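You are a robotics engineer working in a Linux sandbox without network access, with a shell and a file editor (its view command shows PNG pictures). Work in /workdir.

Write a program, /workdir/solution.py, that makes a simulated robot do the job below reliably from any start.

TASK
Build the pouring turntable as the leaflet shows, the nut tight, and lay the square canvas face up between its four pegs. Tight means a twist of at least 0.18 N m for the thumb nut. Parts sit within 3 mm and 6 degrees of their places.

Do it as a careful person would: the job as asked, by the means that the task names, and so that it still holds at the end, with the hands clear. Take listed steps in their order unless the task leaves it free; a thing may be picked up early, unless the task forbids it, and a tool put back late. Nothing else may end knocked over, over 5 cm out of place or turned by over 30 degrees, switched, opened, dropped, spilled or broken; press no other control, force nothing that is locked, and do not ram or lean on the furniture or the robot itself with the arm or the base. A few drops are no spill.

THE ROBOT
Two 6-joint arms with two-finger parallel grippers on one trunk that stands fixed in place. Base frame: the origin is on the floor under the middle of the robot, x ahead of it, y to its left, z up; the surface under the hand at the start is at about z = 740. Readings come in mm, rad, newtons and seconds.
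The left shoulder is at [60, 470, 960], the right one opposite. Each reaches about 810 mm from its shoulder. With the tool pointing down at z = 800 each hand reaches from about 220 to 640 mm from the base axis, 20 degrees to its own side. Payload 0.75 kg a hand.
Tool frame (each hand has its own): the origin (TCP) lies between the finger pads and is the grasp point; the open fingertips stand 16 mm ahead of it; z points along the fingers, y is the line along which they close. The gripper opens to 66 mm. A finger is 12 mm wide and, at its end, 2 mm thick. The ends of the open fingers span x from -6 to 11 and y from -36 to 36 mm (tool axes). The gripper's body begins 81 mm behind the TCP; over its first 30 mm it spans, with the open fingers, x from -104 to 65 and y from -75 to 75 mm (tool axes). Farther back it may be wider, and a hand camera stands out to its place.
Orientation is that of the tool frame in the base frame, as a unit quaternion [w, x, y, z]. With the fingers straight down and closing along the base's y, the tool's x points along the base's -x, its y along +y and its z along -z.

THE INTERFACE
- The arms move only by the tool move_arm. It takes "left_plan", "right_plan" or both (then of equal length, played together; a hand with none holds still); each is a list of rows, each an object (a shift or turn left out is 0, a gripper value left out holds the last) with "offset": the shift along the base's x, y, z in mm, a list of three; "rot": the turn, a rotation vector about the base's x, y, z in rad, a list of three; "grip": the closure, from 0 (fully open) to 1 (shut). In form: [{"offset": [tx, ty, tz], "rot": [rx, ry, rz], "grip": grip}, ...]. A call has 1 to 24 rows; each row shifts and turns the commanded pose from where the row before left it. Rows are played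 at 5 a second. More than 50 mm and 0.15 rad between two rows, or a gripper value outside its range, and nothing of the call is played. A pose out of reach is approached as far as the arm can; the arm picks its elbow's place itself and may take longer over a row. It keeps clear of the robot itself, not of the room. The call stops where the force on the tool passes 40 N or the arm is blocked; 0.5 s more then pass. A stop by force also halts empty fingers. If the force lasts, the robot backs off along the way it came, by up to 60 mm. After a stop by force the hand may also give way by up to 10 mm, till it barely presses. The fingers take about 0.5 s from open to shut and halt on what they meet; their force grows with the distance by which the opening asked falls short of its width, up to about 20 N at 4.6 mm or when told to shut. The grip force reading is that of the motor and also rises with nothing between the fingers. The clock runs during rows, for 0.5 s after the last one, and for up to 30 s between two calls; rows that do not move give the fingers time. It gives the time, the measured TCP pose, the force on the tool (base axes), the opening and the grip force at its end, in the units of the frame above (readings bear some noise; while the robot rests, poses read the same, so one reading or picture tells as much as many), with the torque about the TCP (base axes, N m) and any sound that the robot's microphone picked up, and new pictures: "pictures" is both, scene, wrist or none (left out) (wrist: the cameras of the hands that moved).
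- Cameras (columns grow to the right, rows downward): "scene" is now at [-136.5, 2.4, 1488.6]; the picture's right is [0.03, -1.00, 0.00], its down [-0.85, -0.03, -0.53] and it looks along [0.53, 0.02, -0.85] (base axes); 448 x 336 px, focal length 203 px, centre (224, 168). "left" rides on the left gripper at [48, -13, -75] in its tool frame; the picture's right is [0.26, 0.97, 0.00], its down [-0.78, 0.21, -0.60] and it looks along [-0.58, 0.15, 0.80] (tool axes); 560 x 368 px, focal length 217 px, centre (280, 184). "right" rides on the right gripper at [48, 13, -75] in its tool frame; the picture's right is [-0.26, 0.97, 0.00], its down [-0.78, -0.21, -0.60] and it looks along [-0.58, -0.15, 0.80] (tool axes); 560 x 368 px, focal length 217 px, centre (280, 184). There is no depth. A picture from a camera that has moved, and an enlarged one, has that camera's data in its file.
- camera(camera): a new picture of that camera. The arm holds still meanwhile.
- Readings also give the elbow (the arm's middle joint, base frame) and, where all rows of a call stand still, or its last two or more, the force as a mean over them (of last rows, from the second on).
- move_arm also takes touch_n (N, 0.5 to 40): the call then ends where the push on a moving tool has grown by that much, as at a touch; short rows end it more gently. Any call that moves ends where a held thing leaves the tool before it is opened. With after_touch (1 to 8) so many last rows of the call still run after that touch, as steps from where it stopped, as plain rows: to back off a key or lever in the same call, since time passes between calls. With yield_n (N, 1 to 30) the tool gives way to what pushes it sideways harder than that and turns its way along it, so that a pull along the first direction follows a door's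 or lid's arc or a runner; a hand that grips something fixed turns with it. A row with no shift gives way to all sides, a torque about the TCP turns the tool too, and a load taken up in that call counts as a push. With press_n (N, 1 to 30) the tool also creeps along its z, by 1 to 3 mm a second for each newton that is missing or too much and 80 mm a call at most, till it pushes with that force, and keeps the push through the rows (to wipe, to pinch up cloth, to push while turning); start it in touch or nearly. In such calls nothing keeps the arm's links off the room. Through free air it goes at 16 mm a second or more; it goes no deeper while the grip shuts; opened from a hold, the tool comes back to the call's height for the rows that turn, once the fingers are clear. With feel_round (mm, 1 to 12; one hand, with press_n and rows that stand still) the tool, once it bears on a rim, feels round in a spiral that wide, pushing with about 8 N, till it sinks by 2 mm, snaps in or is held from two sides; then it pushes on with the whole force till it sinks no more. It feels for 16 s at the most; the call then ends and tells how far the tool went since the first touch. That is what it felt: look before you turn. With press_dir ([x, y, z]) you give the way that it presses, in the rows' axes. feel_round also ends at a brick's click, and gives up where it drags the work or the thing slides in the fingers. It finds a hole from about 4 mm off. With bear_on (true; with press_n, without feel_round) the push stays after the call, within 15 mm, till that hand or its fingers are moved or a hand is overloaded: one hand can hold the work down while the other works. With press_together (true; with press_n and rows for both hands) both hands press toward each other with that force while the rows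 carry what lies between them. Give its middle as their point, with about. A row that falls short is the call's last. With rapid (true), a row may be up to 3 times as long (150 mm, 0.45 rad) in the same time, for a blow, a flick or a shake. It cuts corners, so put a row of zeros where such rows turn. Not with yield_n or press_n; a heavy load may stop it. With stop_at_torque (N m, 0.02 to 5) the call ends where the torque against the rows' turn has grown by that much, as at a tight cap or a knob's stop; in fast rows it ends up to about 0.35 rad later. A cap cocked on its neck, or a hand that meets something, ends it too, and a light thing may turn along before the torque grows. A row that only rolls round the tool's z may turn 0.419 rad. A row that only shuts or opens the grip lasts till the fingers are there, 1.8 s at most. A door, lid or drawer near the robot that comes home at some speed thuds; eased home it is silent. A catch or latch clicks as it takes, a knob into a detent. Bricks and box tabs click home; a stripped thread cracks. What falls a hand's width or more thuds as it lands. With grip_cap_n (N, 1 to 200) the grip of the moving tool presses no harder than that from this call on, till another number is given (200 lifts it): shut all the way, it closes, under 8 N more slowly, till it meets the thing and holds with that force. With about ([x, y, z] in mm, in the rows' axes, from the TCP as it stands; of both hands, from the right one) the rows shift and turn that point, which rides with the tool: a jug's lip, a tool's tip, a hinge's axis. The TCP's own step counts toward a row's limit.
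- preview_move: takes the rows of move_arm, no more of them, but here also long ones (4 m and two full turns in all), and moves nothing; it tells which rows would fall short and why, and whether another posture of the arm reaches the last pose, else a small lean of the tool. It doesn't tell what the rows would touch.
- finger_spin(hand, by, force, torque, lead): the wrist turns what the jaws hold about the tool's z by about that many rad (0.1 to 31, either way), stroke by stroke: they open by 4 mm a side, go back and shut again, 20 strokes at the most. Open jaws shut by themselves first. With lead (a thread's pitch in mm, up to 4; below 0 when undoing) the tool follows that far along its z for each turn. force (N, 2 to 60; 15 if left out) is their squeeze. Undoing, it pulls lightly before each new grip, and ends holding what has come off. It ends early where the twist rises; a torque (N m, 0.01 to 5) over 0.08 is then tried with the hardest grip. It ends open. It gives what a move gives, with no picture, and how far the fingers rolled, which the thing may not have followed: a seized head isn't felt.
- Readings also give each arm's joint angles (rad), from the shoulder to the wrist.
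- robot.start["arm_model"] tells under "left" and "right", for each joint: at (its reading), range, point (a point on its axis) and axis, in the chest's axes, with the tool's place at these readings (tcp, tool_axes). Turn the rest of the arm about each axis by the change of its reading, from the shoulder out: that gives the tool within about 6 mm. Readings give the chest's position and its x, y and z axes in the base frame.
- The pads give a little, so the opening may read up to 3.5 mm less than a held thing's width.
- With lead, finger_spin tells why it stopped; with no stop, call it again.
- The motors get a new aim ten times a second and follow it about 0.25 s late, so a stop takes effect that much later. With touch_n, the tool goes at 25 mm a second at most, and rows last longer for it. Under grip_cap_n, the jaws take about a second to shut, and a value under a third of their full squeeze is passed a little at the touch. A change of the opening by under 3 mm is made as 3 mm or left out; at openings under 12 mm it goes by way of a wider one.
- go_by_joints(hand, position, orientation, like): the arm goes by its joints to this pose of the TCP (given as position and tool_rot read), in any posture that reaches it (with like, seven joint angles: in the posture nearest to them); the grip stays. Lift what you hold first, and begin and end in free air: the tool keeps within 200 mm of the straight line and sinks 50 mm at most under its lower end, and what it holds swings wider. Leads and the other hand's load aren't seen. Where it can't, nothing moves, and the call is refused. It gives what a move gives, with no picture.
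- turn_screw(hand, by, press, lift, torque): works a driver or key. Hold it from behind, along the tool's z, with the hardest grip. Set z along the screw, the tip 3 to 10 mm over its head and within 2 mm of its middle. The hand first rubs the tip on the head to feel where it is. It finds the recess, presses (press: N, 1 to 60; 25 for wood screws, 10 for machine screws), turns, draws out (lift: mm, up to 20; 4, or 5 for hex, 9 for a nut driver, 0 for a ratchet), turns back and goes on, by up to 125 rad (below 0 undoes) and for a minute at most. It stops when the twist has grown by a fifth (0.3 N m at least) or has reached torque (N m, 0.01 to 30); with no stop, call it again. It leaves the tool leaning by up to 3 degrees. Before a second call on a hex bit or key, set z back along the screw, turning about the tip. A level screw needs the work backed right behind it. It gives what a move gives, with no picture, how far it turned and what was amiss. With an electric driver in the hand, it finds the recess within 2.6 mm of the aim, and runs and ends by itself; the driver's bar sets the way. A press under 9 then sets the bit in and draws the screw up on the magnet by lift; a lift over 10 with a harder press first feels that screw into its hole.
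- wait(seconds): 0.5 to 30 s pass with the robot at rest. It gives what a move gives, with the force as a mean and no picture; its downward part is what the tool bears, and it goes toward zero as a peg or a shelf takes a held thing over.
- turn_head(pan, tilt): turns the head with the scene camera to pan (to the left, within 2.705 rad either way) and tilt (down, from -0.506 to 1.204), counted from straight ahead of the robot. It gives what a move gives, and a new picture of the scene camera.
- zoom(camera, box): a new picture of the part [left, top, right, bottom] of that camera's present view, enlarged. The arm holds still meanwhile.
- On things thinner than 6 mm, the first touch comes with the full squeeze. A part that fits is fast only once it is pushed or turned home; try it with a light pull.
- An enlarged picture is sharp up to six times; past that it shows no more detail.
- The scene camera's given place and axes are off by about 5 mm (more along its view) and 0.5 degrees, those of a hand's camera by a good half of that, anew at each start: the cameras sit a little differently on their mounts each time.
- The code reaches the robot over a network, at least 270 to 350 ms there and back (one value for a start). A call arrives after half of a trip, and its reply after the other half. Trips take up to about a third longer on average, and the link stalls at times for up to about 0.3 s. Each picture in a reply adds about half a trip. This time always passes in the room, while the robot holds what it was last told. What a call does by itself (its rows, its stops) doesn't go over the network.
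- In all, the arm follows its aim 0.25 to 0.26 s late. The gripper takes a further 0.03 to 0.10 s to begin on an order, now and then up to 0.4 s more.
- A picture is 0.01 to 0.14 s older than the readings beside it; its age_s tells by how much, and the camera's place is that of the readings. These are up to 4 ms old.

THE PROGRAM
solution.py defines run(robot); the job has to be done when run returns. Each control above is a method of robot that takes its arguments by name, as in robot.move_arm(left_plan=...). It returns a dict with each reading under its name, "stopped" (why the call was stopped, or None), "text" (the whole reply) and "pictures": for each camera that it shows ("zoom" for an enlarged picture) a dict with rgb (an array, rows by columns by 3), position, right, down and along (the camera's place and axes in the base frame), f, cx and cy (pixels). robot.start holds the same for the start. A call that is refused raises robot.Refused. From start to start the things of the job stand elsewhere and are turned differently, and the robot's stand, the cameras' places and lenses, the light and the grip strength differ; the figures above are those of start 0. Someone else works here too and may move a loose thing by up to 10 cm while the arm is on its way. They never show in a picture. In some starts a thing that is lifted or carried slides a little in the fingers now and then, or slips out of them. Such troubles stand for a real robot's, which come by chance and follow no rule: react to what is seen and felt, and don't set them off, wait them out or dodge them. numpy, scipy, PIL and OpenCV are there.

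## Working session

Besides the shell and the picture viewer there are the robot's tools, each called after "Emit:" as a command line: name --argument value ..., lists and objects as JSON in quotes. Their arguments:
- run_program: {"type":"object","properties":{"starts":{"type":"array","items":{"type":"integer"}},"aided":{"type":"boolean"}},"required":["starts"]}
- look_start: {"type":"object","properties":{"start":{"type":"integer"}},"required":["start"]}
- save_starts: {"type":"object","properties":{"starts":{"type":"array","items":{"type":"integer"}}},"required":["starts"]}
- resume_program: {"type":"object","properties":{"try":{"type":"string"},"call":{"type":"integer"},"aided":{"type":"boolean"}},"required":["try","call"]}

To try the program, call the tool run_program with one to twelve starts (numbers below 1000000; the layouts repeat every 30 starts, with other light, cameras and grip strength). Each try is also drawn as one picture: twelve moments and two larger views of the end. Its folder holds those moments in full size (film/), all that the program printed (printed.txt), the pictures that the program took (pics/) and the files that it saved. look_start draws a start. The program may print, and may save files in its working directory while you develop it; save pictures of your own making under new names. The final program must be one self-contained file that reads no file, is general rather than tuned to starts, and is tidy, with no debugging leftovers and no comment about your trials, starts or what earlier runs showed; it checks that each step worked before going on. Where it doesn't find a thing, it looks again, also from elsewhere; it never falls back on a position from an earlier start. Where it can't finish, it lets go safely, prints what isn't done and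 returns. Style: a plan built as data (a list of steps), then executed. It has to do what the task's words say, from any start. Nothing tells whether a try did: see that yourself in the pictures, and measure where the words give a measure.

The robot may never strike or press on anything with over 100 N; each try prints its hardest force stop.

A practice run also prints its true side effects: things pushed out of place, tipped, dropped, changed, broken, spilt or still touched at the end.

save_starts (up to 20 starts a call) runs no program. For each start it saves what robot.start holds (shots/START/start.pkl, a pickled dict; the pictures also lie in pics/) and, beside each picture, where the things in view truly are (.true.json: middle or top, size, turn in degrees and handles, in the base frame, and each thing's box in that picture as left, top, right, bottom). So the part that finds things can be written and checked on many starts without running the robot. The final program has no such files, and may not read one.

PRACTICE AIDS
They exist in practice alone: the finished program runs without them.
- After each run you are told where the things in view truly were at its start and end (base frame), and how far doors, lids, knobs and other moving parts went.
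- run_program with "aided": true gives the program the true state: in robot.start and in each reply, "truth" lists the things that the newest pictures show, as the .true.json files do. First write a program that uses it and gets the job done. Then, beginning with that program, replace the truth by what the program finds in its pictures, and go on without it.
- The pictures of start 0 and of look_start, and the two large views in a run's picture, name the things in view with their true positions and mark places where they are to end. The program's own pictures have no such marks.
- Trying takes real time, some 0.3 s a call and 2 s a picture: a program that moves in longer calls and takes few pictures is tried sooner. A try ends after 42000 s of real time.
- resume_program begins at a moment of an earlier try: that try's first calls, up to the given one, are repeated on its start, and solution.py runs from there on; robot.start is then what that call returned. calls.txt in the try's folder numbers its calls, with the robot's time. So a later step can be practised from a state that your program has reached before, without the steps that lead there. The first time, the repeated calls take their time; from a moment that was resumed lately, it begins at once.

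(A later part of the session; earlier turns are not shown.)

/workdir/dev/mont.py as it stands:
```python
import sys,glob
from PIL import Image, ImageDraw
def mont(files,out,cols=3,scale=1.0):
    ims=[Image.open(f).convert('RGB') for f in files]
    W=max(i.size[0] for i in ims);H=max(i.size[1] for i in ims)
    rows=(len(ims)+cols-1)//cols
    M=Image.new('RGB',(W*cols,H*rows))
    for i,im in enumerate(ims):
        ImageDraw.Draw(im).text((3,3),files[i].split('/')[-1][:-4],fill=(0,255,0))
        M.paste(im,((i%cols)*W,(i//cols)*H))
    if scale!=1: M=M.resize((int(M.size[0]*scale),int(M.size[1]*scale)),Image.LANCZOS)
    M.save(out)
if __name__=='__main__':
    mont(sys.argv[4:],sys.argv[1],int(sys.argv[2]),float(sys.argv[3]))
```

Emit:
run_program --starts '[4,5,7,10,13,18]'

```text
start 4: the program ran to its end; ended at 53 s after 23 calls; force stops 0; side effects: none; picture: runs/016_start4/film.png
truly, at the start (base frame, mm): spindle foot middle [299.0, 42.0, 771.0], turned 170.0 degrees; thrust bearing middle [209.0, 186.0, 745.0], turned -177.0 degrees; turntable hub middle [427.0, 100.0, 765.0], turned -170.0 degrees; blue cross arm middle [280.0, -203.0, 747.0], turned -84.0 degrees; steel washer middle [480.0, -96.0, 757.0], turned -86.0 degrees; canvas peg middle [360.0, -123.0, 763.0], turned -94.0 degrees; canvas peg middle [356.0, -178.0, 763.0], turned -94.0 degrees; canvas peg middle [352.0, -233.0, 763.0], turned -94.0 degrees; canvas peg middle [315.0, -346.0, 759.0], turned 127.0 degrees; square blank canvas middle [415.0, 253.0, 788.0], turned -115.0 degrees; thumb nut middle [474.0, -170.0, 753.0], turned 104.0 degrees; washer board middle [482.0, -126.0, 748.0], turned -86.0 degrees; peg block middle [354.0, -205.0, 748.0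], turned -94.0 degrees; leaflet middle [676.0, 50.0, 873.0], turned -75.0 degrees
truly, at the end (base frame, mm): spindle foot middle [299.0, 42.0, 771.0], turned 170.0 degrees; thrust bearing middle [209.0, 186.0, 745.0], turned -177.0 degrees; turntable hub middle [427.0, 100.0, 765.0], turned -170.0 degrees; blue cross arm middle [280.0, -203.0, 747.0], turned -84.0 degrees; pink cross arm middle [199.0, -171.0, 747.0], turned -97.0 degrees; steel washer middle [480.0, -96.0, 757.0], turned -86.0 degrees; canvas peg middle [360.0, -123.0, 763.0], turned -94.0 degrees; canvas peg middle [356.0, -178.0, 763.0], turned -94.0 degrees; canvas peg middle [352.0, -233.0, 763.0], turned -94.0 degrees; canvas peg middle [315.0, -346.0, 759.0], turned 127.0 degrees; square blank canvas middle [415.0, 253.0, 788.0], turned -115.0 degrees; thumb nut middle [474.0, -170.0, 753.0], turned 104.0 degrees; peg block middle [354.0, -205.0, 748.0], turned -94.0 degrees; washer board middle [482.0, -126.0, 748.0], turned -86.0 degrees
[116.79 118.01] [335.94 201.37]

start 5: the program ran to its end; ended at 51 s after 23 calls; force stops 0; side effects: none; picture: runs/016_start5/film.png
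truly, at the start (base frame, mm): spindle foot middle [354.0, 31.0, 771.0], turned -78.0 degrees; thrust bearing middle [236.0, 296.0, 745.0], turned 44.0 degrees; turntable hub middle [216.0, 142.0, 765.0], turned -173.0 degrees; blue cross arm middle [262.0, -210.0, 747.0], turned 89.0 degrees; steel washer middle [497.0, -104.0, 757.0], turned -92.0 degrees; canvas peg middle [362.0, -115.0, 763.0], turned -103.0 degrees; canvas peg middle [349.0, -168.0, 763.0], turned -103.0 degrees; canvas peg middle [337.0, -222.0, 763.0], turned -103.0 degrees; canvas peg middle [324.0, -275.0, 763.0], turned -103.0 degrees; square blank canvas middle [391.0, 306.0, 788.0], turned -104.0 degrees; thumb nut middle [495.0, -159.0, 753.0], turned -92.0 degrees; peg block middle [343.0, -195.0, 748.0], turned -103.0 degrees; washer board middle [496.0, -134.0, 748.0], turned -92.0 degrees
truly, at the end (base frame, mm): spindle foot middle [354.0, 31.0, 771.0], turned -78.0 degrees; thrust bearing middle [236.0, 296.0, 745.0], turned 44.0 degrees; turntable hub middle [216.0, 142.0, 765.0], turned -173.0 degrees; blue cross arm middle [262.0, -210.0, 747.0], turned 89.0 degrees; steel washer middle [497.0, -104.0, 757.0], turned -92.0 degrees; canvas peg middle [362.0, -115.0, 763.0], turned -103.0 degrees; canvas peg middle [349.0, -168.0, 763.0], turned -103.0 degrees; canvas peg middle [337.0, -222.0, 763.0], turned -103.0 degrees; canvas peg middle [324.0, -275.0, 763.0], turned -103.0 degrees; square blank canvas middle [391.0, 306.0, 788.0], turned -104.0 degrees; thumb nut middle [495.0, -159.0, 753.0], turned -92.0 degrees; peg block middle [343.0, -195.0, 748.0], turned -103.0 degrees; washer board middle [496.0, -134.0, 748.0], turned -92.0 degrees
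[112.79 116.4 ] [340.15 202.85]

start 7: the program ran to its end; ended at 51 s after 23 calls; force stops 0; side effects: none; picture: runs/016_start7/film.png
truly, at the start (base frame, mm): spindle foot middle [494.0, -16.0, 771.0], turned 106.0 degrees; thrust bearing middle [340.0, 126.0, 745.0], turned 94.0 degrees; turntable hub middle [249.0, 140.0, 765.0], turned -72.0 degrees; blue cross arm middle [330.0, -223.0, 747.0], turned -92.0 degrees; pink cross arm middle [357.0, -432.0, 747.0], turned 152.0 degrees; canvas peg middle [415.0, -165.0, 763.0], turned -91.0 degrees; canvas peg middle [414.0, -220.0, 763.0], turned -91.0 degrees; canvas peg middle [413.0, -275.0, 763.0], turned -91.0 degrees; canvas peg middle [412.0, -330.0, 763.0], turned -91.0 degrees; square blank canvas middle [475.0, 261.0, 788.0], turned -109.0 degrees; peg block middle [413.0, -248.0, 748.0], turned -91.0 degrees; washer board middle [552.0, -219.0, 748.0], turned -107.0 degrees
truly, at the end (base frame, mm): spindle foot middle [494.0, -16.0, 771.0], turned 106.0 degrees; thrust bearing middle [340.0, 126.0, 745.0], turned 94.0 degrees; turntable hub middle [249.0, 140.0, 765.0], turned -72.0 degrees; blue cross arm middle [330.0, -223.0, 747.0], turned -92.0 degrees; pink cross arm middle [357.0, -432.0, 747.0], turned 152.0 degrees; steel washer middle [560.0, -190.0, 757.0], turned -107.0 degrees; canvas peg middle [415.0, -165.0, 763.0], turned -91.0 degrees; canvas peg middle [414.0, -220.0, 763.0], turned -91.0 degrees; canvas peg middle [413.0, -275.0, 763.0], turned -91.0 degrees; canvas peg middle [412.0, -330.0, 763.0], turned -91.0 degrees; square blank canvas middle [475.0, 261.0, 788.0], turned -109.0 degrees; thumb nut middle [544.0, -243.0, 753.0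], turned -107.0 degrees; peg block middle [413.0, -248.0, 748.0], turned -91.0 degrees; washer board middle [552.0, -219.0, 748.0], turned -107.0 degrees
[125.91 122.15] [326.12 198.48]

start 10: the program ran to its end; ended at 52 s after 23 calls; force stops 0; side effects: none; picture: runs/016_start10/film.png
truly, at the start (base frame, mm): spindle foot middle [516.0, 2.0, 771.0], turned -48.0 degrees; thrust bearing middle [381.0, 270.0, 745.0], turned -156.0 degrees; turntable hub middle [328.0, 35.0, 765.0], turned -145.0 degrees; blue cross arm middle [393.0, -247.0, 747.0], turned -91.0 degrees; pink cross arm middle [297.0, -256.0, 747.0], turned -86.0 degrees; steel washer middle [539.0, -196.0, 757.0], turned -101.0 degrees; canvas peg middle [452.0, -139.0, 763.0], turned -92.0 degrees; canvas peg middle [450.0, -194.0, 763.0], turned -92.0 degrees; canvas peg middle [448.0, -249.0, 763.0], turned -92.0 degrees; canvas peg middle [441.0, -377.0, 754.0], turned -16.0 degrees; square blank canvas middle [523.0, 239.0, 788.0], turned -69.0 degrees; thumb nut middle [529.0, -250.0, 753.0], turned -101.0 degrees; peg block middle [449.0, -222.0, 748.0], turned -92.0 degrees; canvas stand block middle [523.0, 239.0, 760.0], turned -69.0 degrees; washer board middle [534.0, -225.0, 748.0], turned -101.0 degrees
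truly, at the end (base frame, mm): spindle foot middle [516.0, 2.0, 771.0], turned -48.0 degrees; thrust bearing middle [381.0, 270.0, 745.0], turned -156.0 degrees; turntable hub middle [328.0, 35.0, 765.0], turned -145.0 degrees; blue cross arm middle [393.0, -247.0, 747.0], turned -91.0 degrees; pink cross arm middle [297.0, -256.0, 747.0], turned -86.0 degrees; steel washer middle [539.0, -196.0, 757.0], turned -101.0 degrees; canvas peg middle [452.0, -139.0, 763.0], turned -92.0 degrees; canvas peg middle [450.0, -194.0, 763.0], turned -92.0 degrees; canvas peg middle [448.0, -249.0, 763.0], turned -92.0 degrees; canvas peg middle [441.0, -377.0, 754.0], turned -16.0 degrees; square blank canvas middle [523.0, 239.0, 788.0], turned -69.0 degrees; thumb nut middle [529.0, -250.0, 753.0], turned -101.0 degrees; peg block middle [449.0, -222.0, 748.0], turned -92.0 degrees; canvas stand block middle [523.0, 239.0, 760.0], turned -69.0 degrees; washer board middle [534.0, -225.0, 748.0], turned -101.0 degrees
[120.37 119.35] [332.5  200.18]

start 13: the program ran to its end; ended at 52 s after 23 calls; force stops 0; side effects: none; picture: runs/016_start13/film.png
truly, at the start (base frame, mm): spindle foot middle [465.0, 104.0, 771.0], turned 169.0 degrees; turntable hub middle [285.0, 132.0, 765.0], turned 19.0 degrees; blue cross arm middle [287.0, -177.0, 747.0], turned -88.0 degrees; pink cross arm middle [204.0, -212.0, 747.0], turned -92.0 degrees; steel washer middle [469.0, -90.0, 757.0], turned -113.0 degrees; canvas peg middle [355.0, -42.0, 763.0], turned -88.0 degrees; canvas peg middle [356.0, -97.0, 763.0], turned -88.0 degrees; canvas peg middle [358.0, -152.0, 763.0], turned -88.0 degrees; canvas peg middle [320.0, -403.0, 759.0],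 turned -130.0 degrees; square blank canvas middle [422.0, 315.0, 788.0], turned -88.0 degrees; thumb nut middle [435.0, -151.0, 753.0], turned 164.0 degrees; peg block middle [357.0, -124.0, 748.0], turned -88.0 degrees; washer board middle [457.0, -118.0, 748.0], turned -113.0 degrees; canvas stand block middle [422.0, 315.0, 760.0], turned -88.0 degrees; leaflet middle [668.0, 5.0, 873.0], turned -88.0 degrees
truly, at the end (base frame, mm): spindle foot middle [465.0, 104.0, 771.0], turned 169.0 degrees; turntable hub middle [285.0, 132.0, 765.0], turned 19.0 degrees; blue cross arm middle [287.0, -177.0, 747.0], turned -88.0 degrees; pink cross arm middle [204.0, -212.0, 747.0], turned -92.0 degrees; steel washer middle [469.0, -90.0, 757.0], turned -113.0 degrees; canvas peg middle [355.0, -42.0, 763.0], turned -88.0 degrees; canvas peg middle [356.0, -97.0, 763.0], turned -88.0 degrees; canvas peg middle [358.0, -152.0, 763.0], turned -88.0 degrees; canvas peg middle [320.0, -403.0, 759.0], turned -130.0 degrees; square blank canvas middle [422.0, 315.0, 788.0], turned -88.0 degrees; thumb nut middle [435.0, -151.0, 753.0], turned 164.0 degrees; canvas stand block middle [422.0, 315.0, 760.0], turned -88.0 degrees; peg block middle [357.0, -124.0, 748.0], turned -88.0 degrees; washer board middle [457.0, -118.0, 748.0], turned -113.0 degrees
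[119.11 119.33] [333.62 200.94]

start 18: the program ran to its end; ended at 53 s after 23 calls; force stops 0; side effects: none; picture: runs/016_start18/film.png
truly, at the start (base frame, mm): spindle foot middle [371.0, 11.0, 771.0], turned -172.0 degrees; thrust bearing middle [501.0, 161.0, 745.0], turned -133.0 degrees; turntable hub middle [244.0, 105.0, 765.0], turned -113.0 degrees; blue cross arm middle [281.0, -245.0, 747.0], turned -86.0 degrees; pink cross arm middle [205.0, -166.0, 747.0], turned -85.0 degrees; steel washer middle [484.0, -154.0, 757.0], turned -67.0 degrees; canvas peg middle [349.0, -137.0, 763.0], turned -85.0 degrees; canvas peg middle [354.0, -192.0, 763.0], turned -85.0 degrees; canvas peg middle [359.0, -247.0, 763.0], turned -85.0 degrees; canvas peg middle [415.0, -392.0, 759.0], turned -105.0 degrees; square blank canvas middle [320.0, 269.0, 788.0], turned -91.0 degrees; thumb nut middle [505.0, -205.0, 753.0], turned -67.0 degrees; peg block middle [356.0, -219.0, 748.0], turned -85.0 degrees; washer board middle [496.0, -182.0, 748.0], turned -67.0 degrees; canvas stand block middle [320.0, 269.0, 760.0], turned -91.0 degrees; leaflet middle [692.0, 134.0, 873.0], turned -87.0 degrees
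truly, at the end (base frame, mm): spindle foot middle [371.0, 11.0, 771.0], turned -172.0 degrees; thrust bearing middle [501.0, 161.0, 745.0], turned -133.0 degrees; turntable hub middle [244.0, 105.0, 765.0], turned -113.0 degrees; blue cross arm middle [281.0, -245.0, 747.0], turned -86.0 degrees; pink cross arm middle [205.0, -166.0, 747.0], turned -85.0 degrees; steel washer middle [484.0, -154.0, 757.0], turned -67.0 degrees; canvas peg middle [349.0, -137.0, 763.0], turned -85.0 degrees; canvas peg middle [354.0, -192.0, 763.0], turned -85.0 degrees; canvas peg middle [359.0, -247.0, 763.0], turned -85.0 degrees; canvas peg middle [415.0, -392.0, 759.0], turned -105.0 degrees; square blank canvas middle [320.0, 269.0, 788.0], turned -91.0 degrees; thumb nut middle [505.0, -205.0, 753.0], turned -67.0 degrees; canvas stand block middle [320.0, 269.0, 760.0], turned -91.0 degrees; peg block middle [356.0, -219.0, 748.0], turned -85.0 degrees; washer board middle [496.0, -182.0, 748.0], turned -67.0 degrees
[103.86 111.49] [349.28 204.96]
```

```bash
cd /workdir && ls runs/016_start13/pics | grep png | tr '\n' ' '; P=runs/016_start13/pics; python3 dev/mont.py pics/m.png 4 0.8 $(ls $P/*zoom.png) $P/003_scene.png $(ls $P/0[12]*left.png | sed -n '1p;3p;4p') $(ls $P/0[12]*right.png | sed -n '1p;4p')
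```

```text
000_left.png 000_right.png 000_scene.png 004_scene.png 005_zoom.png 006_zoom.png 007_zoom.png 008_zoom.png 009_zoom.png 010_zoom.png 011_left.png 013_left.png 014_left.png 018_left.png 021_right.png 022_right.png 023_right.png 028_right.png Traceback (most recent call last):
  File "/workdir/dev/mont.py", line 14, in <module>
    mont(sys.argv[4:],sys.argv[1],int(sys.argv[2]),float(sys.argv[3]))
    ~~~~^^^^^^^^^^^^^^^^^^^^^^^^^^^^^^^^^^^^^^^^^^^^^^^^^^^^^^^^^^^^^^
  File "/workdir/dev/mont.py", line 4, in mont
    ims=[Image.open(f).convert('RGB') for f in files]
         ~~~~~~~~~~^^^
    fp = builtins.open(filename, "rb")
FileNotFoundError: [Errno 2] No such file or directory: 'runs/016_start13/pics/003_scene.png'
```

View /workdir/pics/m.png

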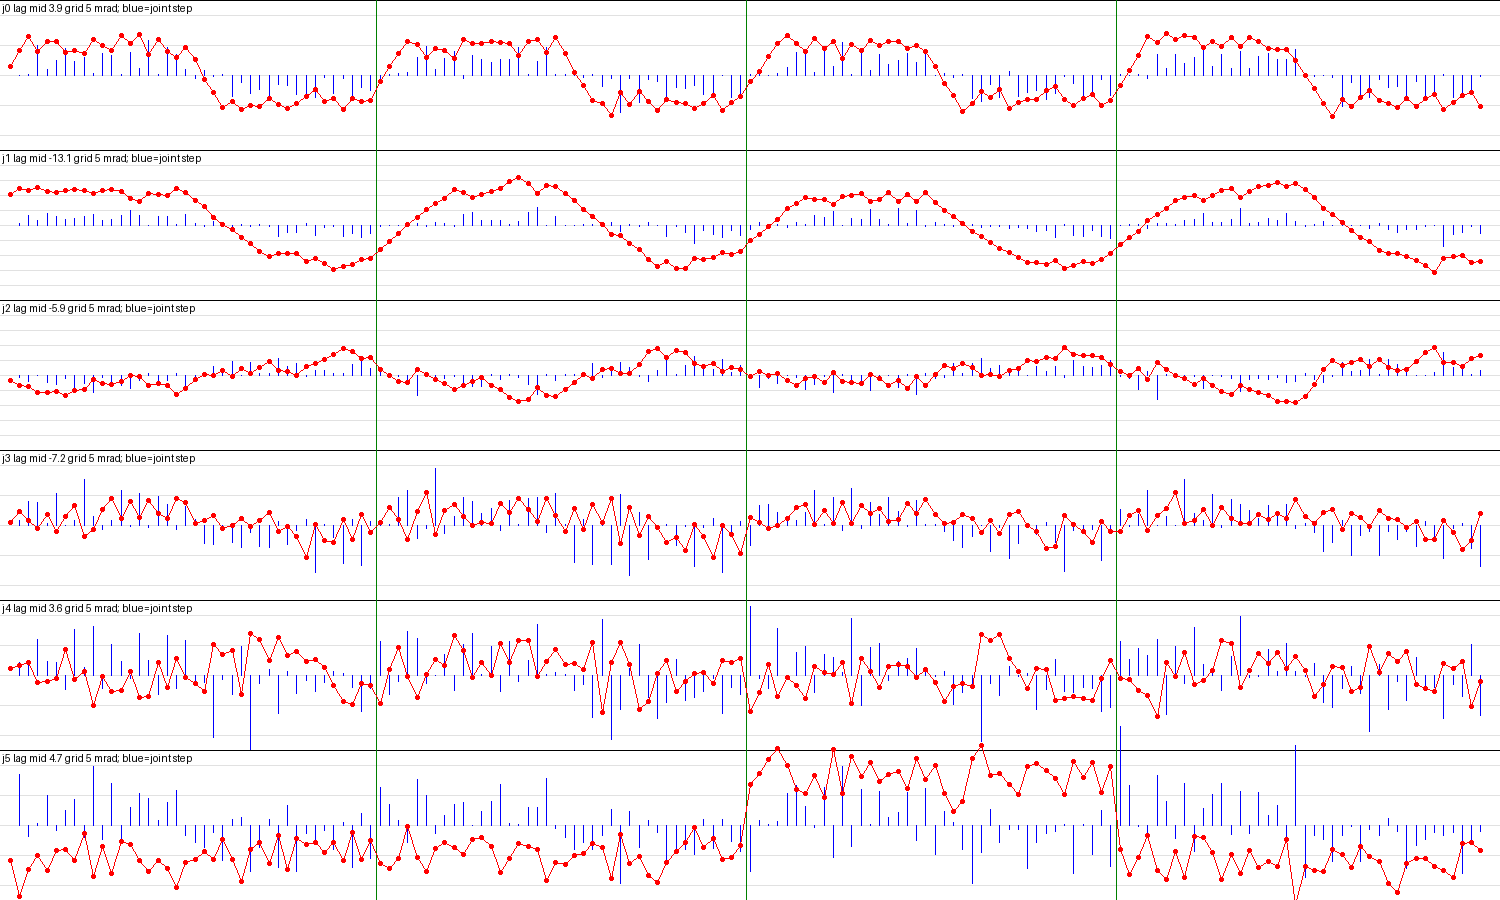

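```bash
cd /workdir && P=runs/016_start13/pics; python3 dev/mont.py pics/m.png 4 0.8 $P/005_zoom.png $P/007_zoom.png $P/009_zoom.png $P/004_scene.png  $P/006_zoom.png $P/008_zoom.png $P/010_zoom.png $P/014_left.png $P/011_left.png $P/018_left.png $P/021_right.png $P/028_right.png; head -30 runs/016_start13/calls.txt | cut -c1-100
```

```text
1 3.3 s move_arm
2 5.5 s move_arm
3 6.9 s turn_head
4 7.4 s zoom
5 7.8 s zoom
6 8.3 s zoom
7 8.8 s zoom
8 9.2 s zoom
9 9.7 s zoom
10 12.9 s move_arm
11 14.6 s move_arm
12 16.4 s move_arm
13 22.2 s move_arm
14 23.6 s move_arm
15 26.1 s move_arm
16 30.9 s move_arm
17 34.0 s move_arm
18 35.7 s move_arm
19 37.5 s move_arm
20 43.3 s move_arm
21 44.7 s move_arm
22 47.0 s move_arm
23 51.8 s move_arm
```

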